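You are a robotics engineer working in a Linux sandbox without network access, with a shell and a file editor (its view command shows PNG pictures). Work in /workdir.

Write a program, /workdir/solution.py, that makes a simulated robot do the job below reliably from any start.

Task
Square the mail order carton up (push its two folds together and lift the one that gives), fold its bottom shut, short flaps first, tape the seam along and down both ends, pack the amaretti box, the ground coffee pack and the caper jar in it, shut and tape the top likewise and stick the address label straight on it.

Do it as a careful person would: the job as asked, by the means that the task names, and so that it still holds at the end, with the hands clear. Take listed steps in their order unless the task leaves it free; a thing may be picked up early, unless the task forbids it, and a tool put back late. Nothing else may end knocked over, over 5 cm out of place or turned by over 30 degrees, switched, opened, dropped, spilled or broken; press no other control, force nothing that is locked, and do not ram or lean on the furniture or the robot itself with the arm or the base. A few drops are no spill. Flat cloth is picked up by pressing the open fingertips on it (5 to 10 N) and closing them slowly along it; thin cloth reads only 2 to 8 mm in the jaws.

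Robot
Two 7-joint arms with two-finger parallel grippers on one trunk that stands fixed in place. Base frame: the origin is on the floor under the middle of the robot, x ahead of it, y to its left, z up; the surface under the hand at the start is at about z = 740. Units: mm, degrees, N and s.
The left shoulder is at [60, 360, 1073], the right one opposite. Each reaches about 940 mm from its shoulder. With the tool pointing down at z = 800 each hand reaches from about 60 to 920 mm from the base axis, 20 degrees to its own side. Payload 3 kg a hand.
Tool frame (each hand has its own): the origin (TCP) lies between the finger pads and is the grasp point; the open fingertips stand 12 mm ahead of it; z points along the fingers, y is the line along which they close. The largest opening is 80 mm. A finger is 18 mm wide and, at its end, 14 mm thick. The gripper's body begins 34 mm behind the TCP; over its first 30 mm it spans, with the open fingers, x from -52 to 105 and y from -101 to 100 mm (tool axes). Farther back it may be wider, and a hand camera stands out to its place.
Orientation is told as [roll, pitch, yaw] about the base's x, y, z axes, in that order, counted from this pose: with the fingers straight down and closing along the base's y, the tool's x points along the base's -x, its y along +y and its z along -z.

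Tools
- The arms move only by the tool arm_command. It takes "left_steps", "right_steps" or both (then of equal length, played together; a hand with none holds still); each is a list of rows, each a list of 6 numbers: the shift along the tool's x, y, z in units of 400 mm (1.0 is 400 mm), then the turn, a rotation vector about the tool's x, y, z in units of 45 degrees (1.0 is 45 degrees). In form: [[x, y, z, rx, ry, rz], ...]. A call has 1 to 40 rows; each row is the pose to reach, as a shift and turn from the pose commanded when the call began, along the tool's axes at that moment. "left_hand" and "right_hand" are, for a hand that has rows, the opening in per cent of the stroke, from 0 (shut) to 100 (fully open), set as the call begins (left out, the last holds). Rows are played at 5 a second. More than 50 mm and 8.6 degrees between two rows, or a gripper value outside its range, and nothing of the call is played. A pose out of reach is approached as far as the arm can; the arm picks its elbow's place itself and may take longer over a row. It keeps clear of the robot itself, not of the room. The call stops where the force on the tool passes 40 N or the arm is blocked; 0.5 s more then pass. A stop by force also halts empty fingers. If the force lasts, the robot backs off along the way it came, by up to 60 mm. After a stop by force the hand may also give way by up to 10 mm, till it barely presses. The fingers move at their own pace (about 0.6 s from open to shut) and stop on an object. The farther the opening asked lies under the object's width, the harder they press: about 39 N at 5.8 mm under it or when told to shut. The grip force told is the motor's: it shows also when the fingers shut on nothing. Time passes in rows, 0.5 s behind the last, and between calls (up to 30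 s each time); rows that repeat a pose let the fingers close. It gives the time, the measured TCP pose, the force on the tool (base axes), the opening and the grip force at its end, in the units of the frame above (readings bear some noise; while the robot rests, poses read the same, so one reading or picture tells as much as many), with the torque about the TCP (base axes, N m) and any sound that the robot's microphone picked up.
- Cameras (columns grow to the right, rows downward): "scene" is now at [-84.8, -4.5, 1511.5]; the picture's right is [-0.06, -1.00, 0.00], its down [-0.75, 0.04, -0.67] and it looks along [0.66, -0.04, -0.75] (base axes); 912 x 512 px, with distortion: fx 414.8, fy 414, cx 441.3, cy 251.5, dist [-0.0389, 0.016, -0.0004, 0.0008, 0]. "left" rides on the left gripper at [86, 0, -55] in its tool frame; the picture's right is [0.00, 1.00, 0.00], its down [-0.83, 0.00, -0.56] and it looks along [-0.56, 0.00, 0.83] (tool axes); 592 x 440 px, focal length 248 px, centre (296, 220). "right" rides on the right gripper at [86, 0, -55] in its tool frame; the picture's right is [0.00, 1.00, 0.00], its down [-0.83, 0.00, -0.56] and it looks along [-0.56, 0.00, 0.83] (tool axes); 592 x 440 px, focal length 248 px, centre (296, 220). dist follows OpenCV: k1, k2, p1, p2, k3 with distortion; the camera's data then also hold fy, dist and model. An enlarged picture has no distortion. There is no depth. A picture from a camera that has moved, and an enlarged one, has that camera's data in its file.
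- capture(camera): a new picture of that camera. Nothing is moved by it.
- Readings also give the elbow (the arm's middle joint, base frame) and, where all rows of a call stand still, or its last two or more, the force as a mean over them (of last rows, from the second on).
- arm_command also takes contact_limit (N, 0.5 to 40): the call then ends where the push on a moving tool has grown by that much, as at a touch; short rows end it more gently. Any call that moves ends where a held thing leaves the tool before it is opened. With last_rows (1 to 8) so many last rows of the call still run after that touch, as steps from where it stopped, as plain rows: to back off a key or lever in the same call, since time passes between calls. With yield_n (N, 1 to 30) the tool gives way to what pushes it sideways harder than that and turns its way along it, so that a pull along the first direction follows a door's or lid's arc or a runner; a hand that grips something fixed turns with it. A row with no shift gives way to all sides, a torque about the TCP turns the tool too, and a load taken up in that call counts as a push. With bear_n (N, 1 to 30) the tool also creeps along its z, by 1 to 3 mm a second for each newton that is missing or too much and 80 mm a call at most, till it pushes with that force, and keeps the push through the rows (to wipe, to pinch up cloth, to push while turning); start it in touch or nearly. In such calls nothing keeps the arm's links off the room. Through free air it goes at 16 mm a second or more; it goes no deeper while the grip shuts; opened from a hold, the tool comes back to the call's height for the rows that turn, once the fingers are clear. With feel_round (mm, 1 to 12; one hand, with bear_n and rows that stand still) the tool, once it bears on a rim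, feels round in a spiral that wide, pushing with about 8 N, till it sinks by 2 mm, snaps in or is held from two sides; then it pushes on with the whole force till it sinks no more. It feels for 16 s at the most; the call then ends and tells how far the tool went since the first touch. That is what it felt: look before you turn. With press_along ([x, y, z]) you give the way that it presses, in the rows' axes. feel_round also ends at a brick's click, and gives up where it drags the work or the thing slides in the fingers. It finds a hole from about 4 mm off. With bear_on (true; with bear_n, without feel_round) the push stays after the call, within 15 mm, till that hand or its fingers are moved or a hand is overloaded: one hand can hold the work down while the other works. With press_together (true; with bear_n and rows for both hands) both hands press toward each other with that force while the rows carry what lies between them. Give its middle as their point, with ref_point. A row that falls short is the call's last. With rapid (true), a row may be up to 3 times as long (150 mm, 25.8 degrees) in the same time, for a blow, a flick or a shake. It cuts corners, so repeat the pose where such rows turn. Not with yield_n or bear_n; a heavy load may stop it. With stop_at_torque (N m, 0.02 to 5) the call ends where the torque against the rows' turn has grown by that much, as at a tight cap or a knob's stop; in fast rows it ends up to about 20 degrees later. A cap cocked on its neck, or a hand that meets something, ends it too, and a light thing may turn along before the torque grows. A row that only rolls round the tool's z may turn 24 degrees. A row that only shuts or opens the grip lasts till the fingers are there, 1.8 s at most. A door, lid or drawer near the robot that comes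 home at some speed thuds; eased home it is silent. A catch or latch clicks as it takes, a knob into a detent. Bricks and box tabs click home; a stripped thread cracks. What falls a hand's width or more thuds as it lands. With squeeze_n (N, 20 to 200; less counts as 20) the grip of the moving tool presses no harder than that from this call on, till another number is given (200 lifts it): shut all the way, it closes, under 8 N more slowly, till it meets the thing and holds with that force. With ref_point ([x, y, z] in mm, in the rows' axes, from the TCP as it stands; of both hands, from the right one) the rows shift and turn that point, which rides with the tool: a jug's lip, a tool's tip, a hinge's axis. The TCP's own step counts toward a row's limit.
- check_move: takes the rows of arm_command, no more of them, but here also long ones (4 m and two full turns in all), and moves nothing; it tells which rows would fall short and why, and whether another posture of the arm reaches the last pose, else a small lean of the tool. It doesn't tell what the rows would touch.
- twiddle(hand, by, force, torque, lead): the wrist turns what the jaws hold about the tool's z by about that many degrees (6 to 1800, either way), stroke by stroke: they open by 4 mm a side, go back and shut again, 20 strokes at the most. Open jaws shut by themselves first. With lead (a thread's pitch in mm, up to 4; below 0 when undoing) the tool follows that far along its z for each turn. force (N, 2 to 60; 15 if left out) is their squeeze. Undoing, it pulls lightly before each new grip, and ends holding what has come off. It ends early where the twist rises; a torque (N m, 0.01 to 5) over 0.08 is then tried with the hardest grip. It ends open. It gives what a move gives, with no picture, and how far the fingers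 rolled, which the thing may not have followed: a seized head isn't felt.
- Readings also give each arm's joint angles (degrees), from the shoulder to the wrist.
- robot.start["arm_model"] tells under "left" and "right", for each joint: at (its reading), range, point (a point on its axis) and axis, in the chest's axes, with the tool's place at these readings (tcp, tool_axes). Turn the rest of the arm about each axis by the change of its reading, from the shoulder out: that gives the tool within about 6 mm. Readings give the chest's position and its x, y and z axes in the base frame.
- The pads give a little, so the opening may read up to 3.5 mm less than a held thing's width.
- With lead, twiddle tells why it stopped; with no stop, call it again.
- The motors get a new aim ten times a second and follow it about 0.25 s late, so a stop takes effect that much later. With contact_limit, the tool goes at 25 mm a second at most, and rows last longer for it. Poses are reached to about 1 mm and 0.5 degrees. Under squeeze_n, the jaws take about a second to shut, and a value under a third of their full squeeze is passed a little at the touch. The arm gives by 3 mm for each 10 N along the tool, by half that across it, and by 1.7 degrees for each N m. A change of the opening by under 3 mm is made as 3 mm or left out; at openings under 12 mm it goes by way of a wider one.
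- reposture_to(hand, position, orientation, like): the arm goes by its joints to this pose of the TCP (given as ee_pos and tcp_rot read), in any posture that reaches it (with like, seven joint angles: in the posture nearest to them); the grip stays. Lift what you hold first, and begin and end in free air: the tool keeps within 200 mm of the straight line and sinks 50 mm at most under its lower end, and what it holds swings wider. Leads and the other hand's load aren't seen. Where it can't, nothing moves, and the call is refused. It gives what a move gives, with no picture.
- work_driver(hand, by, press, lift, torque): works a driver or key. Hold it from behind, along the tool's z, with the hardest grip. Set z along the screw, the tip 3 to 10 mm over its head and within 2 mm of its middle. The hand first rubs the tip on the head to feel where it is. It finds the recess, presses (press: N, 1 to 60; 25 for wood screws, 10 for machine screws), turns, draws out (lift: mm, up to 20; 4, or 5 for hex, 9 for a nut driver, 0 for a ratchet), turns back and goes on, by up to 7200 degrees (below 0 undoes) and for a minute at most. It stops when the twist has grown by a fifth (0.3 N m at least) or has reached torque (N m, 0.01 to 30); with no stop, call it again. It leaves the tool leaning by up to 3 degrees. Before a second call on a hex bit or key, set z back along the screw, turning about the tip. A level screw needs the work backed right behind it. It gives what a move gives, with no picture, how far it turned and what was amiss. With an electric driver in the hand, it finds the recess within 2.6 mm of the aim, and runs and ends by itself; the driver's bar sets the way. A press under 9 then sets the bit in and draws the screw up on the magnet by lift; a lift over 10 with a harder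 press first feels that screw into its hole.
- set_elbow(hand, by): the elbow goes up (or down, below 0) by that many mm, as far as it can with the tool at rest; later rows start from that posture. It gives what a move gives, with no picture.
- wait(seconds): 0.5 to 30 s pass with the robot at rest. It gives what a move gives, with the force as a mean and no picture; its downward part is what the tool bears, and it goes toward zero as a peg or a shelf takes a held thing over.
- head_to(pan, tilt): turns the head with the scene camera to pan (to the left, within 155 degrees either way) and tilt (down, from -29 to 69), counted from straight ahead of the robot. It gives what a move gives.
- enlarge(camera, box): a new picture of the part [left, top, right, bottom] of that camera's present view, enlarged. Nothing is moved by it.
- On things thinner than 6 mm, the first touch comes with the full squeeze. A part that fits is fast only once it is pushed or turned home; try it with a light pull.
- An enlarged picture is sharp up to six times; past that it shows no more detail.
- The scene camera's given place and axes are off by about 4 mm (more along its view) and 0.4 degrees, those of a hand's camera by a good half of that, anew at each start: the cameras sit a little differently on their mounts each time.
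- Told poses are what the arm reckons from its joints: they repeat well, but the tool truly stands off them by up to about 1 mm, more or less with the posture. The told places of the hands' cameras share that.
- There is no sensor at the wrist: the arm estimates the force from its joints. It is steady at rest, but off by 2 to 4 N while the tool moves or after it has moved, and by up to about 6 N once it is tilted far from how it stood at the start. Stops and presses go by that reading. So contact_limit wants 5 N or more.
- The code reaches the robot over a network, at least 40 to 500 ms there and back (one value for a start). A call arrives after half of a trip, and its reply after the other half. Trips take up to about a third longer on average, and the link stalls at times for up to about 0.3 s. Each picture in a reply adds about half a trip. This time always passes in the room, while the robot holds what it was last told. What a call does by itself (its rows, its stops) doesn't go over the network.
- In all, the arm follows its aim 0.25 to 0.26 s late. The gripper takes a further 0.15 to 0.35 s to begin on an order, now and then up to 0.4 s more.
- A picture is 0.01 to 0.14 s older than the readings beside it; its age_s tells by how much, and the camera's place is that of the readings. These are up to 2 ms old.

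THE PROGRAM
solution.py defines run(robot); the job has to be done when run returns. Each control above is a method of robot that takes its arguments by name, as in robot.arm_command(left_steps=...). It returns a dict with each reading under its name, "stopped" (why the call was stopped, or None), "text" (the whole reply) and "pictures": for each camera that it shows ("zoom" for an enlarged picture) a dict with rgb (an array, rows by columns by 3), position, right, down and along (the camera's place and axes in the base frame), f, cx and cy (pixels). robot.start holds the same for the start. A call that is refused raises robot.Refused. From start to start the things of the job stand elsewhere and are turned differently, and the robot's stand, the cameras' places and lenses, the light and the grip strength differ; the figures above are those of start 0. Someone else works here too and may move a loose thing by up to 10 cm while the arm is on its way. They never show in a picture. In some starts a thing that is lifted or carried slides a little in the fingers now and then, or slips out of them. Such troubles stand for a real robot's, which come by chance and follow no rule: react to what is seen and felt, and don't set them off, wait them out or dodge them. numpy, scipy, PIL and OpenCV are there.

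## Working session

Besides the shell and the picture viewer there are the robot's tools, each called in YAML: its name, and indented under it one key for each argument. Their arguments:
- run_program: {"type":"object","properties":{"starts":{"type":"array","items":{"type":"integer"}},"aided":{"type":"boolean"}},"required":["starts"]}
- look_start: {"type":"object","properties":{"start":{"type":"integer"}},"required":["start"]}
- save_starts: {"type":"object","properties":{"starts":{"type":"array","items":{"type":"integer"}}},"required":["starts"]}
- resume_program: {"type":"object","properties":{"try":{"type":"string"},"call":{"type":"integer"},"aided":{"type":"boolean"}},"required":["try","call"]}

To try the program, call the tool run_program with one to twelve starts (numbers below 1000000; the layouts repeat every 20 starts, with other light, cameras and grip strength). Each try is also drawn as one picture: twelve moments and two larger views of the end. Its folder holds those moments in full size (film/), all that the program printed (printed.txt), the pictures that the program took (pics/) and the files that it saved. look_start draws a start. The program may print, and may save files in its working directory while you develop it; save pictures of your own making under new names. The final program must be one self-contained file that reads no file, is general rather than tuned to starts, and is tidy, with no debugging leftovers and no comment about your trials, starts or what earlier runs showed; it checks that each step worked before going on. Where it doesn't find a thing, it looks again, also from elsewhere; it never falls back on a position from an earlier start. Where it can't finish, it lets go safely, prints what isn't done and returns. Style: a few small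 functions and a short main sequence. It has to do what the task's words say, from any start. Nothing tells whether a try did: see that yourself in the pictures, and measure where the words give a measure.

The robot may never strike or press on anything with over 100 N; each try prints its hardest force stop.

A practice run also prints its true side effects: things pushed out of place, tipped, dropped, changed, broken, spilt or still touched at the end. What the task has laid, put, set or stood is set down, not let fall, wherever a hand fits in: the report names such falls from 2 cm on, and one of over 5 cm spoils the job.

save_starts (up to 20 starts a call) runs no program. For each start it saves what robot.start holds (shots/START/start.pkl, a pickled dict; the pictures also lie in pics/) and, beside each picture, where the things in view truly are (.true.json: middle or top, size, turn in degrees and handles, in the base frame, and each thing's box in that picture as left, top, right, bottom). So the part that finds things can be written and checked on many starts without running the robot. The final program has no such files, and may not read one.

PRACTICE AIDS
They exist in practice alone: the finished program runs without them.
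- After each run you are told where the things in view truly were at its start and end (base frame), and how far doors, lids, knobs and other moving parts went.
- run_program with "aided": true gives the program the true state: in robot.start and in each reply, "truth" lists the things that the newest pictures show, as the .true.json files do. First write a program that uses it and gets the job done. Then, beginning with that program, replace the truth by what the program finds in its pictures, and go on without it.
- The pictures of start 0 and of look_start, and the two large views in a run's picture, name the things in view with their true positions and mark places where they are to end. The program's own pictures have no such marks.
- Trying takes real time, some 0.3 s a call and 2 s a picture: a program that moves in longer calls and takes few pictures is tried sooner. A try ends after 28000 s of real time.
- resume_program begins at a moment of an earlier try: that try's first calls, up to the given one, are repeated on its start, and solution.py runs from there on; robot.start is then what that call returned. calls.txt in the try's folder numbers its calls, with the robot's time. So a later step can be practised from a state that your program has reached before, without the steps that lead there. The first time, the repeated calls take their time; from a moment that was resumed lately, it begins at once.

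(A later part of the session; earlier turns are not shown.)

```bash
cd /workdir/src && cat c_motion.py d_plan.py
```

```text
# ---------------------------------------------------------------- motion

HOME = {LEFT: (np.array([450, 420, 1100]), DOWN), RIGHT: (np.array([450, -560, 1100]), DOWN)}
EASY_POSTURE = [0, -20, 0, 135, 0, 65, 10]  # joint angles with the elbow up
MID_YAW = {LEFT: -65, RIGHT: 55}  # the middle of each wrist's range


def coordinates(hand, pose):
    """A pose as position, lean and yaw; going straight between these keeps the wrist in its range."""
    position, axes = pose
    hinge = np.cross(-Z, axes[:, 2])
    lean = hinge / max(np.linalg.norm(hinge), 1e-9) * np.degrees(np.arccos(np.clip(-axes[2, 2], -1, 1)))
    return np.r_[position, lean, wrap(rotvec(turn(lean, -1) @ axes @ DOWN)[2], 360, MID_YAW[hand])]


class Robot:
    """The robot's controls, in terms of tool poses (position, axes) in the base frame."""

    def __init__(self, controls):
        self.controls, self.state = controls, controls.start
        self.aim = {hand: self.pose(hand) for hand in SIDE}
        self.camera_error = {hand: np.zeros(3) for hand in SIDE}  # in tool axes

    def call(self, control, **arguments):
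        try:
            self.state = {**self.state, **getattr(self.controls, control)(**arguments)}
        except self.controls.Refused as refusal:
            raise Trouble(f"{control} was refused: {refusal}") from refusal

    def read(self, hand, reading):
        return np.array(self.state[f"{hand}_{reading}"], float)

    def pose(self, hand):
        turned = Rotation.from_euler("xyz", self.read(hand, "tcp_rot"), degrees=True).as_matrix()
        return self.read(hand, "ee_pos"), turned @ DOWN

    def force(self, hand):
        self.call("wait", seconds=0.5)
        return self.read(hand, "ft_force")

    def holds(self, hand):
        return self.read(hand, "finger_force") > 2 and self.read(hand, "opening") > 15

    def picture(self, camera):
        picture = Picture(self.controls.capture(camera=camera)["pictures"][camera], camera in SIDE)
        if camera in SIDE:
            picture.origin -= self.aim[camera][1] @ self.camera_error[camera]
        return picture

    def steps(self, hand, poses):
        position, axes = self.aim[hand]
        rows = [np.r_[(p - position) @ axes / 400, rotvec(axes.T @ a) / 45].tolist() for p, a in poses]
        return {hand + "_steps": rows}

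    def reaches(self, hand, *poses):
        return "fall short" not in self.controls.check_move(**self.steps(hand, poses))["text"]

    def play(self, paths, step=45, grip=None, **options):
        """Takes the hands through their poses together, in rows of that step. Tells if a touch ended it."""
        legs = np.array([[coordinates(hand, pose) for pose in (self.aim[hand], *path)] for hand, path in paths.items()])
        rows = []
        for start, end in zip(legs.swapaxes(0, 1), legs.swapaxes(0, 1)[1:]):
            swing = distance(start[:, 3:6], end[:, 3:6]) + abs(start[:, 6] - end[:, 6])
            count = max(distance(start[:, :3], end[:, :3]).max() / step, swing.max() / np.clip(step / 2, 3, 8), 0.5)
            rows += list(np.linspace(start, end, int(np.ceil(count)) + 1)[1:])
        if grip is not None:
            options.update({hand + "_hand": min(grip / 0.8, 100) for hand in paths})
        for first in range(0, len(rows), 40):
            for index, hand in enumerate(paths):
                poses = [(row[index, :3], turn(row[index, 3:6], 1) @ turn(Z, row[index, 6]) @ DOWN)
                         for row in rows[first:first + 40]]
                options.update(self.steps(hand, poses))
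                self.aim[hand] = poses[-1]
            self.call("arm_command", **options)
            short = max(self.settle(hand) for hand in paths)
            if self.state["stopped"]:
                require("contact_limit" in options, f"the arm was stopped: {self.state['stopped']}")
                return True
            if short > 15 and "bear_n" not in options:
                raise OutOfReach("a pose is out of reach")
        return False

    def settle(self, hand):
        """Takes the reached pose for the aim where the arm fell short of it, and tells by how much."""
        position, axes = self.pose(hand)
        shift, swing = distance(position, self.aim[hand][0]), np.linalg.norm(rotvec(axes.T @ self.aim[hand][1]))
        force, torque = (np.linalg.norm(self.read(hand, "ft_" + load)) for load in ("force", "torque"))
        if self.state["stopped"] or shift > 2.5 + 0.35 * force or swing > 2 + 2 * torque:
            self.aim[hand] = position, axes
            return shift + swing
        return 0

    def move(self, hand, *poses, **options):
        return self.play({hand: poses}, **options)

    def shift(self, hand, by, **options):
        return self.move(hand, offset(self.aim[hand], by), **options)

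    def both(self, pose_of, *waypoints, **options):
        return self.play({hand: [pose_of(hand, *point) for point in waypoints] for hand in SIDE}, **options)

    def grip(self, opening, *hands, **options):
        """Sets the opening and tells the narrowest one reached."""
        self.play({hand: [self.aim[hand]] * 8 for hand in hands}, grip=opening, **options)
        return min(self.read(hand, "opening") for hand in hands)

    def rest(self, *hands):
        """Lifts the hands and takes them aside. An arm that falls short, or ends twisted, goes by its joints."""
        lifted = {hand: offset(self.aim[hand], max(0, 1060 - self.aim[hand][0][2]) * Z) for hand in hands}
        with suppress(OutOfReach):
            self.play({hand: [lifted[hand], HOME[hand]] for hand in hands})
        for hand in hands:
            home, twist = HOME[hand][0], max(abs(self.read(hand, "joint angles")[[2, 4]]))
            if distance(self.aim[hand][0], home) > 10 or twist > 30:
                self.call("reposture_to", hand=hand, position=home.tolist(), orientation=[0, 0, 0], like=EASY_POSTURE)
                self.aim[hand] = self.pose(hand)

    def let_go(self):
        """Opens both hands a little, draws them back along their fingers and takes them aside."""
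        for hand in SIDE:
            with suppress(Trouble):
                self.grip(self.read(hand, "opening") + 12, hand)
                self.move(hand, offset(self.aim[hand], 15 * Z, -45 * Z), step=10)
        for hand in SIDE:
            with suppress(Trouble):
                self.rest(hand)


def from_side(place, hand, along, out, up, lean):
    """The pose with the fingertips that far out on the hand's own side, spread lengthwise, leaning in from there."""
    side = SIDE[hand]
    return offset(place.pose(along, side * out, up, yaw=-90 * side, roll=-lean * side), tool=-TIP * Z)


# ---------------------------------------------------------------- where things are, and where to work

SHOULDER = {LEFT: (60, 360), RIGHT: (60, -360)}
REACH = 775  # from the shoulder, with the fingers down
CARRY = 230  # the TCP's height over the table with goods in the hand


@dataclass
class Bench:
    """What is known of the table and the things on it."""
    front: float
    left: float
    leaflet: np.ndarray
    carton: Place
    gun: Place
    label: Place
    goods: dict
    spot: Place = None  # where the carton is closed
    stray_gun: Place = None  # where the gun lies since it slipped out of the hand
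    upright: bool = False  # its bottom is no longer up

    @property
    def rim(self):
        """The height of the upper flaps' creases."""
        return WALL if self.upright else FLAP + WALL

    def feeder_points(self):
        return self.label.world(np.r_[patch((-42, 85), (-60, 60)), patch((-57, -42), (-38, 38))])

    def gun_points(self):
        parts = disc(54, [0], 36, 10), patch((-153, -22), (-28, -6)), patch((90, 153), (-62, -15))
        return self.gun.world(np.concatenate(parts))

    def low_points(self, without):
        """The feeder and the other goods."""
        others = [good_points(name, place) for name, place in self.goods.items() if name != without]
        return np.concatenate([self.feeder_points(), *others])


def good_points(name, place):
    length, width, _ = GOODS[name][1]
    if name == "caper jar":
        return place.world(disc(width / 2, [0]))
    return place.world(patch((-length / 2, length / 2), (-width / 2, width / 2)))


def spare_reach(hand, place, along=0, across=0):
    return REACH - distance(place.world((along, across, 0))[:2], SHOULDER[hand])


def within_reach(hand, place, up):
    """The place itself, or the nearest one that the hand can get over at that height."""
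    way, limit = place.xy - SHOULDER[hand], np.sqrt((REACH - 56) ** 2 - (up - 100) ** 2) + 75
    return Place(*(SHOULDER[hand] + way * min(1, limit / np.linalg.norm(way))), place.yaw)


def search(finder, what, robot, hand, near, up):
    """Finds a thing with a hand's camera: from over where it should be, then from round about."""
    for along, across in ((0, 0), (-90, 0), (0, 110), (0, -110), (60, 0)):
        with suppress(OutOfReach):
            robot.move(hand, within_reach(hand, near.moved(along, across), up).pose(0, 0, up))
            if (found := finder(robot.picture(hand))) is not None:
                return found
    raise Trouble(f"the {what} is not to be seen")


def within(place, radius):
    return lambda other: distance(other.xy, place.xy) < radius


def sight_flat_carton(robot, near, yaw=0):
    def finder(picture):
        return find_flat_carton(picture, within(near, 200))
    return search(finder, "flat carton", robot, RIGHT, Place(near.x, near.y, yaw).moved(-10), 370)


def calibrate(robot, near):
    """Sights the flat carton from opposite sides: half the difference is the error of the right hand's camera."""
    first = sight_flat_carton(robot, near)
    second = sight_flat_carton(robot, first, yaw=180)
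    error = np.r_[first.xy - second.xy, 0] / 2
    require(np.linalg.norm(error) < 10, "the flat carton has been moved")
    robot.camera_error[RIGHT] += error @ DOWN
    return Place(*(first.xy - error[:2]), first.yaw)


def sight_shape(robot, bench, shape, guesses, up):
    """Fits shape(*angles) to the carton from that high over it. Keeps its place and gives the angles."""
    def finder(picture):
        mask = picture.carton_mask(bench.upright)
        fits = [picture.fit(mask, shape, bench.carton, angles, step=16) for angles in guesses]
        place, fitted, match = max(fits, key=lambda fit: fit[2])
        return (place, fitted) if match > 0.76 else None
    viewpoint = Place(*bench.carton.xy, wrap(bench.carton.yaw, 90)).moved(-55)
    bench.carton, fitted = search(finder, "carton", robot, RIGHT, viewpoint, up)
    return fitted


def sight_carton(robot, bench, shear=90, short=0, long=0):
    """Measures the standing carton, starting from these angles of its walls and upper flaps."""
    def shape(*angles):
        return carton_shape(*angles, bench.upright)
    return sight_shape(robot, bench, shape, [(shear, short, long)], bench.rim + 285)


def survey(robot):
    """Looks the table over with the head's camera, whose aim is checked by a hand's."""
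    for pan, tilt in ((-10, 48), (-20, 42), (5, 42)):
        robot.rest(LEFT, RIGHT)
        robot.call("head_to", pan=pan, tilt=tilt)
        picture = robot.picture("scene")
        front, left, _ = find_table(picture)

        def on_table(place):
            return front < place.x < front + 620 and -1000 < place.y < left

        rough = find_flat_carton(picture, on_table)
        if rough is None:
            continue
        carton = calibrate(robot, rough)
        rays = [place.world(8 * Z) - picture.origin for place in (rough, carton)]
        error = np.cross(*rays) / np.prod(np.linalg.norm(rays, axis=1))
        picture.axes = picture.axes @ Rotation.from_rotvec(error).as_matrix().T
        goods = {name: find_good(picture, name, lambda place: on_table(place) and place.y > carton.y) for name in GOODS}
        gun = find_gun(picture, lambda place: on_table(place) and place.y < carton.y)
        label = find_label(picture, on_table)
        if None not in (gun, label, *goods.values()):
            return Bench(*find_table(picture), carton, gun, label, goods)
    raise Trouble("not all the things of the job are to be seen")


def askew(spot):
    """The spot turned as far as the arms allow: the tape gun needs that at the carton's near end."""
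    return Place(spot.x, spot.y, min(24, 25 + (spot.x + spot.y - 350) / 15, 25 - (spot.x - 550) / 6))


def choose_spot(bench):
    """A place for the carton with room round it, that both arms and the tape gun can work."""
    feeder, gun = bench.feeder_points(), bench.gun_points()

    def merit(spot):
        wrist = distance(askew(spot).world((-390, -195, 0))[:2], SHOULDER[RIGHT])  # as it tapes the near end
        room = min(spare_reach(LEFT, spot, 53, 15), spare_reach(LEFT, spot, 0, -43), (wrist - 210) / 3,
                   max(spare_reach(LEFT, spot, 189) + 60, spare_reach(RIGHT, askew(spot), 189) + 35),
                   spot.x - bench.front - 90,
                   gap(bench.leaflet, spot, (-165, 165), (-120, 120)),
                   gap(feeder, spot, (-115, 115), (-215, 215)), gap(feeder, spot, (0, 190), (-40, 40)),
                   gap(gun, spot, (-100, 100), (-190, 190)))
        return min(room, 12) - 0.04 * distance(spot.xy, (555, -170))

    places = (Place(x, y) for x in range(480, 660, 5) for y in range(-260, -40, 5))
    return max((place.moved(yaw=min(15, askew(place).yaw)) for place in places), key=merit)


def opening_zones(start, flat):
    """The rectangles that the flat carton slides through, and that the hands need at its folds."""
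    slide = [(place, (-188, 188), (-134, 134)) for place in between(start, flat, 5)[1:]]
    hands = [(flat, sorted((side * 185, side * out)), (-half, half))
             for side in (1, -1) for out, half in ((245, 103), (322, 15))]
    return slide + hands


def choose_flat_place(bench, tolerance):
    """Where the flat carton has room to be opened and stood up; its own place if that is nearly as good."""
    start = bench.carton
    fixed = np.concatenate([bench.feeder_points(), bench.gun_points(), bench.leaflet])

    def merit(flat):
        wrist = flat.world((0, 376, 0))  # as the left hand takes the carton by its bottom flap
        reach = spare_reach(LEFT, flat, 205), spare_reach(LEFT, flat) + 55, spare_reach(LEFT, flat, 0, 111)
        room = min(min(reach) + 20, flat.x - bench.front - 80, wrist[0] - 155, 3 * (35 - abs(flat.yaw - 87)))
        if room > -10:
            room = min(room, *(gap(fixed, *zone) for zone in opening_zones(start, flat)))
        return min(room, 25) - 0.01 * distance(flat.xy, (570, -215)) - 0.1 * abs(flat.yaw - 90)

    places = (Place(x, y, yaw) for x in range(510, 680, 15) for y in range(-345, -60, 15) for yaw in range(60, 116, 5))
    best = max(places, key=merit)
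    return start if merit(start) > min(merit(best) - tolerance, 10) else best


def grasp_room(bench, name, grasp, boxed):
    """The room for a hand at this grasp; boxed: with the open carton at its spot."""
    half = GOODS[name][1][1] / 2 + 33
    room = gap(bench.low_points(name), grasp, (-9, 9), (-half, half))
    if boxed:
        carton = bench.spot.world(patch((-118, 118), (-143, 143)))
        room = min(room, gap(carton, grasp, (-20, 20), (-101, 101)), gap(carton, grasp, (-110, 54), (-16, 16)))
    return room


def choose_grasp(bench, name, hand, boxed=False):
    """The best place for the hand over one of the goods, and the room it has."""
    place, is_round, boxed = bench.goods[name], name == "caper jar", boxed or bench.upright
    yaws = [yaw for yaw in place.yaw + np.arange(-360, 361, 15 if is_round else 180) if -200 < SIDE[hand] * yaw < 45]
    shifts = [0] if boxed or is_round else range(-36, 37, 6)
    best = max((Place(*place.moved(shift).xy, yaw) for shift in shifts for yaw in yaws),
               key=lambda grasp: min(grasp_room(bench, name, grasp, boxed), 15)
               - 0.15 * distance(grasp.xy, place.xy) - 0.01 * abs(SIDE[hand] * grasp.yaw + 45))
    return best, grasp_room(bench, name, best, boxed)


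def choose_hand(place):
    return LEFT if spare_reach(LEFT, place) > min(spare_reach(RIGHT, place), -5) else RIGHT


def choose_parking(bench, name, hand, zones):
    """A free place for one of the goods, out of these zones."""
    others = bench.low_points(name)

    def merit(place):
        own = good_points(name, place)
        room = min(spare_reach(LEFT, place) - 40, spare_reach(hand, place) + 15,
                   place.x - bench.front - 60, bench.left - place.y - 60,
                   grasp_room(bench, name, place, True), gap(others, place, (-70, 70), (-70, 70)),
                   gap(bench.leaflet, place, (-130, 130), (-130, 130)), *(gap(own, *zone) for zone in zones))
        return min(room, 25) - 0.02 * distance(place.xy, bench.goods[name].xy)

    places = (Place(x, y, yaw) for x in range(400, 800, 30) for y in range(40, 420, 30) for yaw in (0, -90))
    return max(places, key=merit)
```

```bash
cd /workdir && ls && rm -f extra.py && cat mk.sh && cat src/a_geometry.py src/f_main.py && cat dev.py
```

```text
__pycache__
chk.py
chk2.py
chk3.py
cls.py
cstat.py
dev.py
drift.py
ed.py
extra.py
geo.py
kin.py
last.sh
lay.py
lays.py
lg.sh
lib0.py
lq.sh
main.py
mk.sh
mont.py
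pic.py
pics
pv.py
runs
scan_extra.py
shots
solution.py
src
src_054
src_055
src_057
src_062
src_065
src_070
src_072
src_073
src_074
start0
t1.py
t2.py
t3.py
t4.py
t5.py
t6.py
t7.py
t8.py
t9.py
tab.py
tclear.py
tdraw.py
tendpic.py
tends.py
tflat.py
tgun.py
tl.sh
tlab.py
tnear.py
tover.py
tplan.py
tr.sh
tshow.py
tslip.py
tspot.py
tv1.py
tv2.py
tv3.py
tv4.py
tv5.py
tv6.py
tv7.py
tv8.py
tv9.py
v
#!/bin/bash
# mk.sh [until] [from_run after_step]: builds solution.py with the dev overlay
cd /workdir; cat src/[a-f]_*.py > main.py; cat main.py dev.py > solution.py
echo "UNTIL='${1:-}'" >> solution.py
if [ -n "$2" ]; then C=$(grep -- "-- done $3 at" runs/$2/log.txt | awk '{print $NF}'); echo "FROM=('$2','$3'); CALL0=$C" >> solution.py; echo "resume $2 call $C"; else echo "FROM=None; CALL0=0" >> solution.py; fi
[ -f extra.py ] && cat extra.py >> solution.py
python3 -m py_compile solution.py
"""Sets up a mail order carton, packs it, tapes it and labels it. Lengths are in mm, angles in degrees."""
from contextlib import contextmanager, suppress
from dataclasses import dataclass

import cv2
import numpy as np
from scipy.spatial.transform import Rotation

X, Y, Z = np.eye(3)
LEFT, RIGHT = "left", "right"
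SIDE = {LEFT: 1, RIGHT: -1}
DOWN = np.diag([-1.0, 1.0, -1.0])  # tool axes with the fingers down, closing along y
TABLE = 740
TIP = 12  # from the TCP to the fingertips

# The carton: half its length and width between the creases, its walls' and flaps' height.
LENGTH, WIDTH, WALL, FLAP = 112, 76.5, 112, 75
GOODS = {  # colour, size, and the opening to ask for a grip that leaves no dent
    "amaretti box": ("red", (100, 52, 50), 47.5),
    "ground coffee pack": ("green", (90, 48, 45), 41),
    "caper jar": ("gold", (52, 52, 60), 34),
}


class Trouble(Exception):
    """A step did not go as it should."""


class OutOfReach(Trouble):
    """An arm fell short of its aim."""


class GivenUp(Exception):
    """A step went wrong time and again."""


def require(condition, complaint):
    if not condition:
        raise Trouble(complaint)


# ---------------------------------------------------------------- geometry

def sin(angle):
    return np.sin(np.radians(angle))


def cos(angle):
    return np.cos(np.radians(angle))


def wrap(angle, period=360, around=0):
    return (angle - around + period / 2) % period - period / 2 + around


def turn(axis, angle):
    return Rotation.from_rotvec(np.multiply(axis, angle), degrees=True).as_matrix()


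def rotvec(matrix):
    return Rotation.from_matrix(matrix).as_rotvec(degrees=True)


def distance(a, b):
    return np.linalg.norm(np.subtract(a, b), axis=-1)


@dataclass(frozen=True)
class Place:
    """A point of the table and a heading; its own coordinates are along, across (to the left) and up."""
    x: float
    y: float
    yaw: float = 0.0

    @property
    def xy(self):
        return np.array([self.x, self.y])

    @property
    def axes(self):
        c, s = cos(self.yaw), sin(self.yaw)
        return np.array([[c, -s, 0], [s, c, 0], [0, 0, 1]])

    def world(self, points):
        return np.asarray(points) @ self.axes.T + (self.x, self.y, TABLE)

    def local(self, points):
        return (np.asarray(points) - (self.x, self.y, TABLE)) @ self.axes

    def moved(self, along=0, across=0, yaw=0):
        return Place(*self.world((along, across, 0))[:2], self.yaw + yaw)

    def pose(self, along, across, up, yaw=0, roll=0, pitch=0):
        """The tool pose here: fingers down, turned by yaw, then leaned about this place's own axes."""
        return self.world((along, across, up)), self.axes @ turn(Y, pitch) @ turn(X, roll) @ turn(Z, yaw) @ DOWN


def between(a, b, count):
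    return [Place(*values) for values in np.linspace((a.x, a.y, a.yaw), (b.x, b.y, b.yaw), count)]


def offset(pose, shift=(0, 0, 0), tool=(0, 0, 0)):
    """The pose shifted along the base's axes and along its own."""
    return pose[0] + shift + pose[1] @ tool, pose[1]


def block(along, across, up):
    """The points of a lattice; with two values each, the corners of a block."""
    return np.array([(a, b, c) for a in along for b in across for c in up], float)


def disc(radius, up, along=0, across=0):
    return np.array([(along + radius * cos(a), across + radius * sin(a), z) for a in range(0, 360, 15) for z in up])


def patch(along, across):
    """Points spread over a rectangle."""
    return block(*(np.linspace(a, b, int((b - a) / 12) + 2) for a, b in (along, across)), [0])


def gap(points, place, along, across):
    """How far the nearest of the points lies outside a rectangle of that place (below 0: inside)."""
    low, high = np.transpose([along, across])
    out = np.abs(place.local(points)[:, :2] - (low + high) / 2) - (high - low) / 2
    return (np.linalg.norm(np.maximum(out, 0), axis=1) + np.minimum(out.max(axis=1), 0)).min()


# ---------------------------------------------------------------- shapes, each a list of convex parts

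def carton_shape(shear, short=0, long=0, upright=False):
    """The standing carton, its upper flaps folded in by these angles; upright: on its shut bottom."""
    base, lower = (2, 90) if upright else (FLAP, 0)
    slant = np.array([cos(shear), sin(shear), 0])
    parts = []
    for side in (1, -1):
        end = side * (LENGTH - 2) * X, (WIDTH - 4) * slant, side * np.cross(slant, Z), short, 4
        flank = side * WIDTH * slant, (LENGTH - 3.5) * X, side * Y, long, 0
        for middle, half, out, upper, sunk in (end, flank):
            corners = middle + block((-1, 1), (-1.7, 1.7), [0]) @ (half, out, Z)
            sheets = [(base + sunk, FLAP * (-cos(lower) * Z - sin(lower) * out)),
                      (base, WALL * Z),
                      (base + WALL - sunk, FLAP * (cos(upper) * Z - sin(upper) * out))]
            parts += [np.r_[corners, corners + extent] + level * Z for level, extent in sheets]
    return parts


def lying_shape(shear):
    """The carton on its front wall; the bottom flaps point across, the left fold lies ahead."""
    rest = np.array([0, -FLAP - WALL / 2, WIDTH * sin(shear) + 3.5])
    return [part @ turn(X, 90) + rest for part in carton_shape(shear)]


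def middle_height(tip):
    """Of the carton with its bottom shut, tipped so far from bottom up."""
    return 94.7 * abs(cos(tip)) + 114 * abs(sin(tip))


def tipped_shape(tip):
    tip = 90 * round(tip / 90)
    return [(part - middle_height(0) * Z) @ turn(Y, -tip) + middle_height(tip) * Z for part in carton_shape(90, 90, 90)]


def good_shape(name):
    length, width, height = GOODS[name][1]
    if name == "caper jar":
        return [disc(19.5, (height - 9, height))]  # its lid
    return [block((-length / 2, length / 2), (-width / 2, width / 2), (0, height))]


def label_shape(up):
    return [block((-57, 57), (-38, 38), [up])]


GUN_SHAPE = [disc(35, [56], 36.5, 10), block((-153, -22), (-27.5, -7.5), (9, 37))]  # its red hub and handle


# ---------------------------------------------------------------- the job

STEPS = (make_room, open_carton, stand_carton_up, square_carton, turn_carton_to_spot, fold_short_bottom_flaps,
         fold_long_bottom_flaps, tape_seam, turn_over, splay_top, pack_goods, fold_top, turn_carton_askew, tape_seam,
         stick_label)


def attempt(step, robot, *arguments):
    """Does a step; after a trouble, the hands let go and it begins again with a new look."""
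    for _ in range(4):
        try:
            return step(robot, *arguments)
        except Trouble as trouble:
            print(f"{step.__name__}: {trouble}")
            robot.let_go()
    raise GivenUp


def run(controls):
    robot, to_do = Robot(controls), list(STEPS)
    try:
        bench = attempt(survey, robot)
        while to_do:
            attempt(to_do[0], robot, bench)
            to_do.pop(0)
    except GivenUp:
        print("Not done:", ", ".join(step.__name__.replace("_", " ") for step in to_do))


# ================================================================ development overlay
import json as _json, pickle as _pickle, time as _time, traceback as _tb
np.set_printoptions(precision=1, suppress=True, linewidth=200)
_log = open('log.txt', 'w')
def _p(*a): print(*a, file=_log, flush=True)
class _Spy:
    def __init__(s, c):
        s.c = c; s.start = c.start; s.n = 0; s.T = {}; s.pics = {}; s.Refused = c.Refused; s.note(c.start); s.n = CALL0; s.last = c.start
    def note(s, r):
        s.n += 1
        if r.get('pictures'):
            s.now = {t['name'].replace('mail order carton ', ''): t for t in r.get('truth') or []}
            s.T.update(s.now); s.pics[s.n] = s.now
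        return r
    def __getattr__(s, name):
        def call(**kw):
            r = s.note(getattr(s.c, name)(**kw))
            if name in ('arm_command', 'wait', 'reposture_to'):
                s.last = r
                hs = [h for h in SIDE if h + '_steps' in kw or h == kw.get('hand')] or list(SIDE)
                fr = [f for f in _tb.extract_stack()[:-1] if f.name not in ('call', 'play', 'move', 'shift', 'both', 'grip', 'force', 'roll', '_pu', 'push_long_flaps', 'carry_good', '__enter__', '__exit__', 'push', '_play', 'press')][-1]
                _p('[%d] %s:%d t=%.0f' % (s.n, fr.name + '-REPOSTURE' * (name == 'reposture_to'), fr.lineno, r['clock']), ' | '.join('%s p%s r%s F%s T%s o%.1f g%d e%d' % (h[0], np.array(r[h + '_ee_pos']), np.array(r[h + '_tcp_rot']).round().astype(int), np.array(r[h + '_ft_force']), (100 * np.array(r[h + '_ft_torque'])).round().astype(int), r[h + '_opening'], r[h + '_finger_force'], r[h + '_elbow'][2]) for h in hs), np.round(r[hs[0] + '_joint angles']).astype(int) if fr.name == 'rest' else '', r['text'].split('clock:')[0].strip()[:200])
            elif name in ('capture', 'enlarge'):
                _p('[%d] picture %s' % (s.n, kw['camera']), s.carton(s.now), s.gun(s.now))
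                d = dict(list(r['pictures'].values())[-1] if name == 'enlarge' else r['pictures'][kw['camera']]); f = 'p%03d_%s' % (s.n, kw['camera'])
                cv2.imwrite(f + '.png', d.pop('rgb')[:, :, 2::-1]); _json.dump(d, open(f + '.json', 'w'), default=lambda v: np.asarray(v).tolist())
            return r
        return call
    def gun(s, T):
        t = T.get('red tape gun')
        return 'gun%s y%d t%d h%s' % (t['centre'], t['yaw'], t['tilt'], t['handles'][0]) if t and t['centre'][2] > 775 else ''
    def carton(s, T):
        o = ['%s=%d' % (''.join(w[0] for w in n.split()), t['now']) for n, t in sorted(T.items()) if 'now' in t]
        if 'left wall' in T and 'right wall' in T:
            a, b = (np.array(T[k]['centre']) for k in ('left wall', 'right wall')); d = a - b
            o.append('C%s yaw %.1f' % ((a + b) / 2, wrap(np.degrees(np.arctan2(d[1], d[0])), 180, 45)))
        elif 'inside' in T: o.append('I%s %s' % (T['inside']['top'], T['inside']['yaw']))
        return ' '.join(o)
_fit = Picture.fit
_search = search
def search(finder, what, robot, hand, near, up):
    found = _search(finder, what, robot, hand, near, up)
    t = robot.controls.now.get({'label': 'address label', 'tape gun': 'red tape gun', 'flat carton': 'mail order carton'}.get(what, what))
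    p = found[0] if isinstance(found, tuple) else found
    e = ''
    if t:
        q = Place(*t['centre'][:2], t['yaw']).moved(75 * (what == 'flat carton')); e = 'err %.1f %.1f %.1f' % (p.x - q.x, p.y - q.y, wrap(p.yaw - q.yaw, 90))
    _p('   saw %s (%.1f %.1f %.1f)' % (what, p.x, p.y, p.yaw), found[1] if isinstance(found, tuple) else '', e, 'match %.2f' % Picture.last_match)
    return found
def _fit2(s, *a, **k):
    r = _fit(s, *a, **k); Picture.last_match = r[2]; Picture.last = r[0]; return r
Picture.fit = _fit2; Picture.last_match = 0
def run(controls):
    spy = _Spy(controls); robot = Robot(spy); t0 = _time.time(); names = [s.__name__ for s in STEPS]; name = 'survey'
    try:
        if FROM:
            d = _pickle.load(open('/workdir/runs/%s/after_%s.pkl' % (FROM[0], FROM[1]), 'rb'))
            P = lambda v: Place(*v) if isinstance(v, tuple) else {k: P(x) for k, x in v.items()} if isinstance(v, dict) else v
            robot.camera_error = d.pop('camera_error', robot.camera_error); d.pop('dropped_gun', None)
            bench = Bench(**{k: P(v) for k, v in d.items()})
        else: bench = attempt(survey, robot); _p('camera error', robot.camera_error[RIGHT], 'front', bench.front, 'spot', choose_spot(bench))
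        for step in STEPS[names.index(FROM[1]) + 1 if FROM else 0:]:
            name = step.__name__; _p('==', name)
            DO(step, robot, bench)
            U = lambda v: (v.x, v.y, v.yaw) if isinstance(v, Place) else {k: U(x) for k, x in v.items()} if isinstance(v, dict) else v
            _pickle.dump({'camera_error': robot.camera_error, **{k: U(v) for k, v in vars(bench).items()}}, open('after_%s.pkl' % name, 'wb'))
            _p('-- done', name, 'at call', spy.n)
            if name == UNTIL: break
        print('reached', name, 'call', spy.n)
    except Exception as e:
        _p(_tb.format_exc()); print('FAILED in', name, 'call', spy.n, repr(e)[:200])
        try: robot.picture('scene')
        except Exception: pass
    _json.dump(spy.pics, open('truth.json', 'w'))
    print('clock', spy.last['clock'], 'real %.0f s' % (_time.time() - t0))
def DO(step, robot, bench): attempt(step, robot, bench) if RETRY else step(robot, bench)
RETRY = True
_let_go = Robot.let_go
def _lg(s):
    _p('!! TROUBLE', _tb.format_exc().strip().split('\n')[-1][:200]); s.picture('scene'); _let_go(s)
Robot.let_go = _lg
_share = Picture.shows
def _sh(s, c, p):
    v = _share(s, c, p); _p('   shows %s %.2f (%d)' % (c, v.mean(), v.sum())); return v
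Picture.shows = _sh
_hold = hold_long_flaps
def hold_long_flaps(robot, bench):
    try: _hold(robot, bench)
    finally: _p('   held at (%.1f %.1f %.1f) match %.2f' % (Picture.last.x, Picture.last.y, Picture.last.yaw, Picture.last_match))
_push = Roller.push
def _pu(s, place, outward):
    v = _push(s, place, outward); _p('   push %.1f at' % v, place, s.felt); return v
Roller.push = _pu
def tape_bottom(robot, bench): tape_seam(robot, bench)
def tape_top(robot, bench): tape_seam(robot, bench)
STEPS = STEPS[:7] + (tape_bottom,) + STEPS[8:13] + (tape_top,) + STEPS[14:]
```

```bash
cd /workdir && sed -n 1,400p src/e_steps.py
```

```text
# ---------------------------------------------------------------- the goods

def sight_good(robot, bench, name, hand):
    def finder(picture):
        return find_good(picture, name, within(bench.goods[name], 260))
    bench.goods[name] = search(finder, name, robot, hand, Place(*bench.goods[name].xy, -20 * SIDE[hand]), CARRY + 20)


def pick_good(robot, bench, name, hand):
    """Takes one of the goods by its top. Gives the grasp and the TCP's height in it."""
    _, width, height = GOODS[name][1]
    grasp, _ = choose_grasp(bench, name, hand)
    robot.move(hand, within_reach(hand, grasp, CARRY).pose(0, 0, CARRY), grasp.pose(0, 0, height + 80), grip=width + 16)
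    seen = find_good(robot.picture(hand), name, within(bench.goods[name], 20))
    require(seen is not None, f"the {name} has been moved")
    bench.goods[name] = seen
    grasp, _ = choose_grasp(bench, name, hand)
    over_feeder = gap(bench.feeder_points(), grasp, (-20, 20), (-101, 101)) < 8
    up = max(height + TIP - 16, 46 * over_feeder)
    robot.move(hand, grasp.pose(0, 0, height + 45))
    touched = robot.move(hand, grasp.pose(0, 0, up), step=5, contact_limit=10)
    require(not touched, f"something is in the way of the {name}")
    robot.grip(GOODS[name][2], hand, squeeze_n=20)
    require(robot.holds(hand), f"the fingers missed the {name}")
    return grasp, up


def set_down(robot, hand, place, up):
    robot.move(hand, place.pose(0, 0, up + 15), step=30)
    robot.move(hand, place.pose(0, 0, up), step=4, contact_limit=8)
    robot.grip(robot.read(hand, "opening") + 12, hand)
    robot.shift(hand, 70 * Z, step=12)


@contextmanager
def carrying(robot, bench, name, hand, high):
    """Lifts one of the goods. After a trouble it is put back, or looked for under the hand if it slipped out."""
    grasp, up = pick_good(robot, bench, name, hand)
    lifted = within_reach(hand, grasp, high).pose(0, 0, high)
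    try:
        robot.move(hand, grasp.pose(0, 0, up + 30), step=10)
        robot.move(hand, lifted, step=30)
        yield grasp, up
    except Trouble:
        if robot.holds(hand):
            robot.move(hand, offset(robot.aim[hand], (TABLE + high - robot.aim[hand][0][2]) * Z), lifted, step=20)
            set_down(robot, hand, grasp, up)
        else:
            bench.goods[name] = Place(*robot.aim[hand][0][:2])
        raise


def park_good(robot, bench, name, zones):
    hand, high = choose_hand(bench.goods[name]), CARRY if bench.upright else 140
    sight_good(robot, bench, name, hand)
    place = choose_parking(bench, name, hand, zones)
    with carrying(robot, bench, name, hand, high) as (grasp, up):
        there = Place(place.x, place.y, SIDE[hand] * place.yaw).moved(-grasp.local(bench.goods[name].world(0 * Z))[0])
        robot.move(hand, within_reach(hand, there, high).pose(0, 0, high), step=30)
        set_down(robot, hand, there, up)
    bench.goods[name] = Place(place.x, place.y, wrap(place.yaw, 180))
    robot.rest(hand)


def make_room(robot, bench):
    """Puts aside those goods that the carton would meet, and slides the flat carton to where it can be opened."""
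    def in_the_way(name):
        points = good_points(name, bench.goods[name])
        room = choose_grasp(bench, name, LEFT, boxed=True)[1], spare_reach(LEFT, bench.goods[name])
        return min(*room, *(gap(points, *zone) for zone in zones)) < 6

    bench.spot = choose_spot(bench)
    movable = list(GOODS) * 2
    for tolerance in range(1, 14):
        bench.carton = sight_flat_carton(robot, bench.carton)
        flat = choose_flat_place(bench, tolerance)
        zones = opening_zones(bench.carton, flat) + [(bench.carton, (-188, 188), (-134, 134))]
        zones += [(place, (-190, 190), (-125, 125)) for place in between(flat, Place(*bench.spot.xy, 90), 4)]
        if waiting := list(filter(in_the_way, movable)):
            name = max(waiting, key=lambda name: choose_grasp(bench, name, LEFT)[1])
            robot.rest(RIGHT)
            attempt(park_good, robot, bench, name, zones)
            movable.remove(name)
        elif flat == bench.carton:
            return
        else:
            slide_flat_carton(robot, bench.carton, flat.moved(yaw=0.15 * (flat.yaw - bench.carton.yaw)))
            bench.carton = flat
    raise Trouble("the flat carton won't slide")


# ---------------------------------------------------------------- setting the carton up

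def slide_flat_carton(robot, start, end):
    """Presses on the carton and moves it in small loops, in which it follows the fingers' turn."""
    robot.move(RIGHT, start.pose(-20, 0, 150), start.pose(-20, 0, 40), grip=78)
    robot.move(RIGHT, start.pose(-20, 0, 10), step=3, contact_limit=6)
    up = robot.aim[RIGHT][0][2] - TABLE
    places = between(start, end, 33)
    loops = [place.pose(-20 + 8 * sin(45 * k), 8 - 8 * cos(45 * k), up) for k, place in enumerate(places)]
    robot.move(RIGHT, *loops[:1] * 5, *loops, step=20, bear_n=10)
    robot.shift(RIGHT, 80 * Z, step=20)


def sight_lying_carton(robot, bench):
    """Tells how far the carton's walls are up."""
    return sight_shape(robot, bench, lying_shape, ([2], [20], [35]), 360)[0]


def push_folds_together(robot, bench):
    """Pushes the two folds together and lifts the right one, till the walls stand."""
    catch = 6.3  # the height at which the right fingertips' edge gets between the two layers

    def at_fold(hand, out, angle, up=0):
        if hand == LEFT:
            lean = np.interp(angle, (35, 50), (10, 24))
            return from_side(frame, hand, 0, out, 0.7 + 9 * sin(lean) + up, lean)
        inward, rise = 152 * (cos(2) - cos(angle)), 152 * (sin(angle) - sin(2))
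        return from_side(frame, hand, 0, out - inward, catch + rise + up, 10)

    for _ in range(6):
        bench.carton = sight_flat_carton(robot, bench.carton)
        frame = bench.carton.moved(yaw=-90)
        robot.both(at_fold, (204, 2, 300), (204, 2, 75), grip=60)
        robot.both(at_fold, (204, 2, 18), step=12)
        robot.both(at_fold, (204, 2), (190, 2), (190, 9), (184, 9), step=2.5)
        robot.both(at_fold, (184, 12), (186, 16), (190, 25), (192, 35), step=6)
        push = (robot.force(LEFT) - robot.read(RIGHT, "ft_force")) @ frame.axes[:, 1] / 2
        if 3 < push < 17:
            break
        robot.both(at_fold, (190, 20), (190, 4), (204, 4), step=6)
        robot.both(at_fold, (215, 4, 300))
        robot.rest(LEFT)
        catch += 0.9 if push > 9 else -0.9
    else:
        raise Trouble("the carton's fold does not give")
    robot.both(at_fold, *[(192, angle) for angle in range(38, 83, 4)], step=11)
    robot.shift(RIGHT, frame.axes @ (0, -12, 12), step=4)
    robot.shift(RIGHT, frame.axes @ (0, -80, 30), step=8)
    robot.shift(LEFT, frame.axes @ (0, 20, 100), step=20)
    robot.rest(LEFT)


def open_carton(robot, bench):
    if sight_lying_carton(robot, bench) < 18:
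        push_folds_together(robot, bench)
    require(sight_lying_carton(robot, bench) > 18, "the carton fell flat again")


def stand_carton_up(robot, bench):
    """Lifts the carton by its upper bottom flap and stands it at the spot, bottom up."""
    shear = sight_lying_carton(robot, bench)
    lying, standing = bench.carton, Place(*bench.spot.xy, 90)
    up = 2 * WIDTH * sin(shear) + 6
    robot.rest(RIGHT)

    def pinch(place, across, up, lean):
        return place.pose(-5, across, up, yaw=180, roll=-lean)

    def way_in(lean):
        return [pinch(lying, 171, up + 54, lean), pinch(lying, 159, up + 9, lean), pinch(lying, 117, up, lean)]

    robot.move(LEFT, pinch(lying, 140, 260, 25), grip=48)
    lean = next((lean for lean in (55, 49) if robot.reaches(LEFT, *way_in(lean))), 43)
    robot.move(LEFT, *way_in(lean), step=12)
    require(robot.grip(0, LEFT, squeeze_n=200) > 1, "the fingers missed the flap")
    back, hanging = -WIDTH * sin(shear), pinch(within_reach(LEFT, lying, 268), 0, 268, 0)
    robot.move(LEFT, pinch(lying, 111, up + 74, lean - 10), hanging, pinch(standing, back, 268, 0), step=12)
    robot.move(LEFT, pinch(standing, back, 249, 0), step=4)
    robot.grip(30, LEFT)
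    robot.shift(LEFT, 60 * Z, step=15)
    robot.rest(LEFT)
    bench.carton = standing
    sight_carton(robot, bench, 28)


def square_carton(robot, bench):
    """Shears the carton past square by its short flaps and back, so that it stays square."""
    start, _, _ = sight_carton(robot, bench, 28)
    first = bench.carton
    inset = 15 * cos(start)  # towards the blunt corners, where a finger has room
    aside = np.clip(19 - 41 * sin(start) / cos(start), 3, 9)  # sets the inner fingers midway between the flaps

    def pinch(hand, shear, up, aside=0):
        place = Place(first.x, first.y, first.yaw - (shear - start) / 7)
        flap = place.moved(SIDE[hand] * (LENGTH - 1), 0, shear + 180)
        return flap.pose(SIDE[hand] * inset, SIDE[hand] * aside, up)

    robot.both(pinch, (start, 320, aside), grip=24)
    robot.both(pinch, (start, 285, aside), step=20)
    require(not robot.both(pinch, (start, 243, aside), step=5, contact_limit=8), "a finger met the edge of a flap")
    robot.both(pinch, (start, 243), grip=0)
    require(robot.grip(0, LEFT, RIGHT, squeeze_n=200) > 1, "the fingers missed a short flap")
    robot.both(pinch, *[(shear, 255) for shear in (*np.linspace(start, 140, 20), *np.linspace(135, 90, 9))], step=10)
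    robot.both(pinch, (90, 245), step=4)
    robot.grip(30, LEFT, RIGHT)
    robot.both(pinch, (90, 320), step=20)
    robot.rest(LEFT)
    bench.carton = first.moved(yaw=(start - 90) / 7)
    require(sight_carton(robot, bench)[0] > 76, "the carton did not stay square")


def turn_carton_to_spot(robot, bench):
    """Takes the carton by its near long flap and sets it on the spot, its seam pointing at the robot."""
    shear, _, _ = sight_carton(robot, bench)
    robot.rest(RIGHT)
    spring_back = WIDTH * (cos(80) - cos(shear))  # of its walls, once it hangs
    spot = askew(bench.spot)
    there = spot.moved(spring_back, yaw=2 - 2 * left_hands_end(spot))  # folding the short flaps turns it back

    def pinch(place, up):
        return place.pose(WIDTH * cos(shear), WIDTH * sin(shear), up, yaw=180)

    robot.move(LEFT, pinch(bench.carton, 320), grip=30)
    robot.move(LEFT, pinch(bench.carton, 245), step=10)
    require(robot.grip(0, LEFT) > 1, "the fingers missed the long flap")
    robot.move(LEFT, pinch(bench.carton, 263), pinch(there, 263), step=8)
    robot.move(LEFT, pinch(there, 247), step=4)
    robot.grip(30, LEFT)
    robot.shift(LEFT, 60 * Z, step=15)
    robot.rest(LEFT)
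    bench.carton = spot
    sight_carton(robot, bench, 80)
    require(within(spot, 15)(bench.carton) and abs(bench.carton.yaw - there.yaw) < 6, "the carton is off its spot")


# ---------------------------------------------------------------- flaps

def left_hands_end(box):
    """1 if the left hand reaches the carton's far end, else -1."""
    return 1 if spare_reach(LEFT, box, 189) > -55 else -1


def stroke_short_flaps(robot, bench, deep):
    """Each hand's inner finger strokes one short flap in; deep: far enough for it to stay below level."""
    box = bench.carton

    def stroke(hand, end, up, out=3):
        return from_side(box, hand, left_hands_end(box) * SIDE[hand] * (end + 54), out, bench.rim - 4 + up, 18)

    robot.both(stroke, (100, 130, 150), grip=80)
    robot.both(stroke, (130, 70, 90), (130, 62), (130, 42), step=20)
    inside = [(68, -3), (72, -28), (80, -37), (92, -37)] if deep else [(64, -12)]
    robot.both(stroke, (90, 46), (70, 31), (62, 10), *inside, step=6)
    robot.both(stroke, *[(70, -33), (66, -18)] * deep, (64, 30), step=8)
    robot.both(stroke, (90, 110), (90, 130, 150), step=25)


def on_long_flap(box, hand, rim, fold):
    """The pose that holds that side's long flap folded in so far, pushing from outside."""
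    radius, clear = np.clip(56 - fold / 4, 45, 56), 2 + 9 * abs(cos(40 + fold))
    out, up = WIDTH - radius * sin(fold) + clear * cos(fold), radius * cos(fold) + clear * sin(fold)
    return from_side(box, hand, 0, out, rim + up, 40)


def push_long_flaps(robot, bench, hands, folds, step=6):
    paths = {hand: [on_long_flap(bench.carton, hand, bench.rim, fold) for fold in folds] for hand in hands}
    robot.play(paths, step)


def release_long_flaps(robot, bench):
    push_long_flaps(robot, bench, SIDE, range(80, 19, -10), step=12)
    robot.both(lambda hand: from_side(bench.carton, hand, 0, 130, bench.rim + 120, 40), (), step=20)
    robot.rest(LEFT)
    require(sight_carton(robot, bench, short=90, long=40)[2] > 25, "the long flaps sprang back")


def fold_short_bottom_flaps(robot, bench):
    sight_carton(robot, bench, 80)
    stroke_short_flaps(robot, bench, deep=True)
    robot.rest(LEFT)
    shear, short, _ = sight_carton(robot, bench, short=95)
    require(short > 75 and abs(shear - 90) < 7, "the short flaps did not stay down")


def fold_long_bottom_flaps(robot, bench):
    sight_carton(robot, bench, short=95)
    box, rim = bench.carton, bench.rim
    robot.both(lambda hand: from_side(box, hand, 0, 140, rim + 130, 40), (), grip=80)
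    robot.both(lambda hand: from_side(box, hand, 0, 100, rim + 58, 40), (), step=25)
    push_long_flaps(robot, bench, SIDE, range(0, 93, 4))
    release_long_flaps(robot, bench)


def splay_top(robot, bench):
    """Creases the long top flaps outward, so that a hand can reach into the carton."""
    sight_carton(robot, bench)
    box = bench.carton

    def inside(hand, out, up):
        return from_side(box, hand, 0, out, WALL + up, 25)

    def arc(angle):
        clear = 2 + 9 * abs(cos(angle - 25))
        return WIDTH + 58 * sin(angle) - clear * cos(angle), 58 * cos(angle) + clear * sin(angle)

    robot.both(inside, (170, 150), grip=40)
    robot.both(inside, (130, 130), (52, 100), step=25)
    robot.both(inside, (52, 58), *map(arc, range(0, 106, 5)), step=7)
    robot.both(inside, *map(arc, range(100, 39, -10)), (120, 130), step=15)
    robot.rest(LEFT)
    require(sight_carton(robot, bench, long=-52)[2] < -35, "the long flaps sprang back")


def fold_top(robot, bench):
    """The left hand's body keeps the short flaps down till the first long flap covers them."""
    sight_carton(robot, bench, long=-52)
    box = bench.carton
    stroke_short_flaps(robot, bench, deep=False)

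    def get_under(hand):
        robot.move(hand, from_side(box, hand, 0, 190, 220, 40), from_side(box, hand, 0, 175, 130, 40), step=20, grip=80)

    robot.move(LEFT, box.pose(0, 35, 220, yaw=-90), grip=0)
    robot.move(LEFT, box.pose(0, 35, 130, yaw=-90), step=15)
    robot.move(LEFT, box.pose(0, 35, 74, yaw=-90), step=4)
    get_under(RIGHT)
    push_long_flaps(robot, bench, [RIGHT], range(-70, 41, 5))
    robot.move(LEFT, box.pose(0, 45, 100, yaw=-90), box.pose(0, 55, 220, yaw=-90), step=10)
    push_long_flaps(robot, bench, [RIGHT], range(45, 96, 5))
    get_under(LEFT)
    push_long_flaps(robot, bench, [LEFT], range(-70, 96, 5))
    release_long_flaps(robot, bench)


# ---------------------------------------------------------------- tape

GUN_GRIP = (-40, -16, 29)  # where the handle is held, in the lying gun's coordinates
ROLLER = (181, 34, 0)  # from the roller's axis to there: along the handle, and towards the roll
HANDLE_END = (294, 34, 0)


def propped(pose):
    """The pose pitched so that the handle's end lies against the hand, and the gun can't swing in the fingers."""
    return pose[0], pose[1] @ turn(Y, -18)


def handy(gun):
    """The gun's place, or the nearest one at which the hand reaches the front of its handle."""
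    way = gun.world(GUN_GRIP)[:2] - SHOULDER[RIGHT]
    return Place(*(gun.xy - way * max(0, 1 - 830 / np.linalg.norm(way))), gun.yaw)


def sight_gun(robot, near):
    return search(lambda picture: find_gun(picture, within(near, 350)), "tape gun", robot, RIGHT, near.moved(-40), 280)


def grasp_gun(robot, grasp, squeeze=200):
    """Tells how thick the handle is between the fingers."""
    robot.move(RIGHT, offset(grasp, 180 * Z), offset(grasp, 60 * Z), grip=58)
    require(not robot.move(RIGHT, grasp, step=5, contact_limit=12), "something is in the way of the tape gun")
    thickness = robot.grip(0, RIGHT, squeeze_n=squeeze)
    require(18 < thickness < 42, "the fingers missed the tape gun's handle")
    return thickness


def release_gun(robot):
    robot.grip(52, RIGHT)
    robot.shift(RIGHT, 60 * Z, step=15)


def drag_gun(robot, start, end):
    """Slides the gun over the table by the rear of its handle."""
    grasp_gun(robot, propped(start.moved(-85).pose(*GUN_GRIP)))
    robot.shift(RIGHT, np.r_[end.xy - start.xy, 0], step=8)
    release_gun(robot)


def swing_gun(robot, end, there, roll):
    """Lets the gun hang from its handle's end, rolls it about the leaning fingers and lays it there."""
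    def over(nose, slope):
        return there.pose(nose - 285 * cos(slope), -16, 29 + 285 * sin(slope), yaw=roll, pitch=-30)

    robot.move(RIGHT, within_reach(RIGHT, end, 330).pose(0, 0, 330), there.pose(-80, -16, 330), step=15)
    robot.move(RIGHT, *[there.pose(-80, -16, 330, yaw, pitch=-30) for yaw in (0, roll)], step=15)
    robot.move(RIGHT, *[over(-30, slope) for slope in range(80, 34, -5)], over(153, 0), step=8)


def right_stray_gun(robot, bench):
    """Looks for the gun that slipped out, and brings it round till it lies on its plate, nose ahead."""
    def finder(picture):
        handle = find_gun_handle(picture, within(bench.stray_gun, 350))
        return handle and (handle, find_gun(picture, within(handle, 120)))

    for _ in range(3):
        for _ in range(2):  # the second look is from over the handle, which may slope
            viewpoint = Place(*bench.stray_gun.xy, wrap(bench.stray_gun.yaw, 180, 20)).moved(-70)
            handle, gun = search(finder, "tape gun", robot, RIGHT, viewpoint, 280)
            bench.stray_gun, backward = handle.moved(87), abs(wrap(handle.yaw - 20)) > 90
            if gun and not backward:
                return
        end = Place(*handle.moved(-45).xy, wrap(handle.yaw, 180, 20))
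        if grasp_gun(robot, end.pose(0, 0, 23), squeeze=20) > 28:  # it stands on edge
            homeward = -np.sign(end.local((*SHOULDER[RIGHT], 0))[1])
            robot.move(RIGHT, end.pose(0, 0, 65), end.pose(0, 0, 65, roll=40 * homeward), step=6)
        else:
            bench.stray_gun = Place(*handy(bench.gun).xy, -30)
            swing_gun(robot, end, bench.stray_gun, 180 * (bool(gun) == backward))
```

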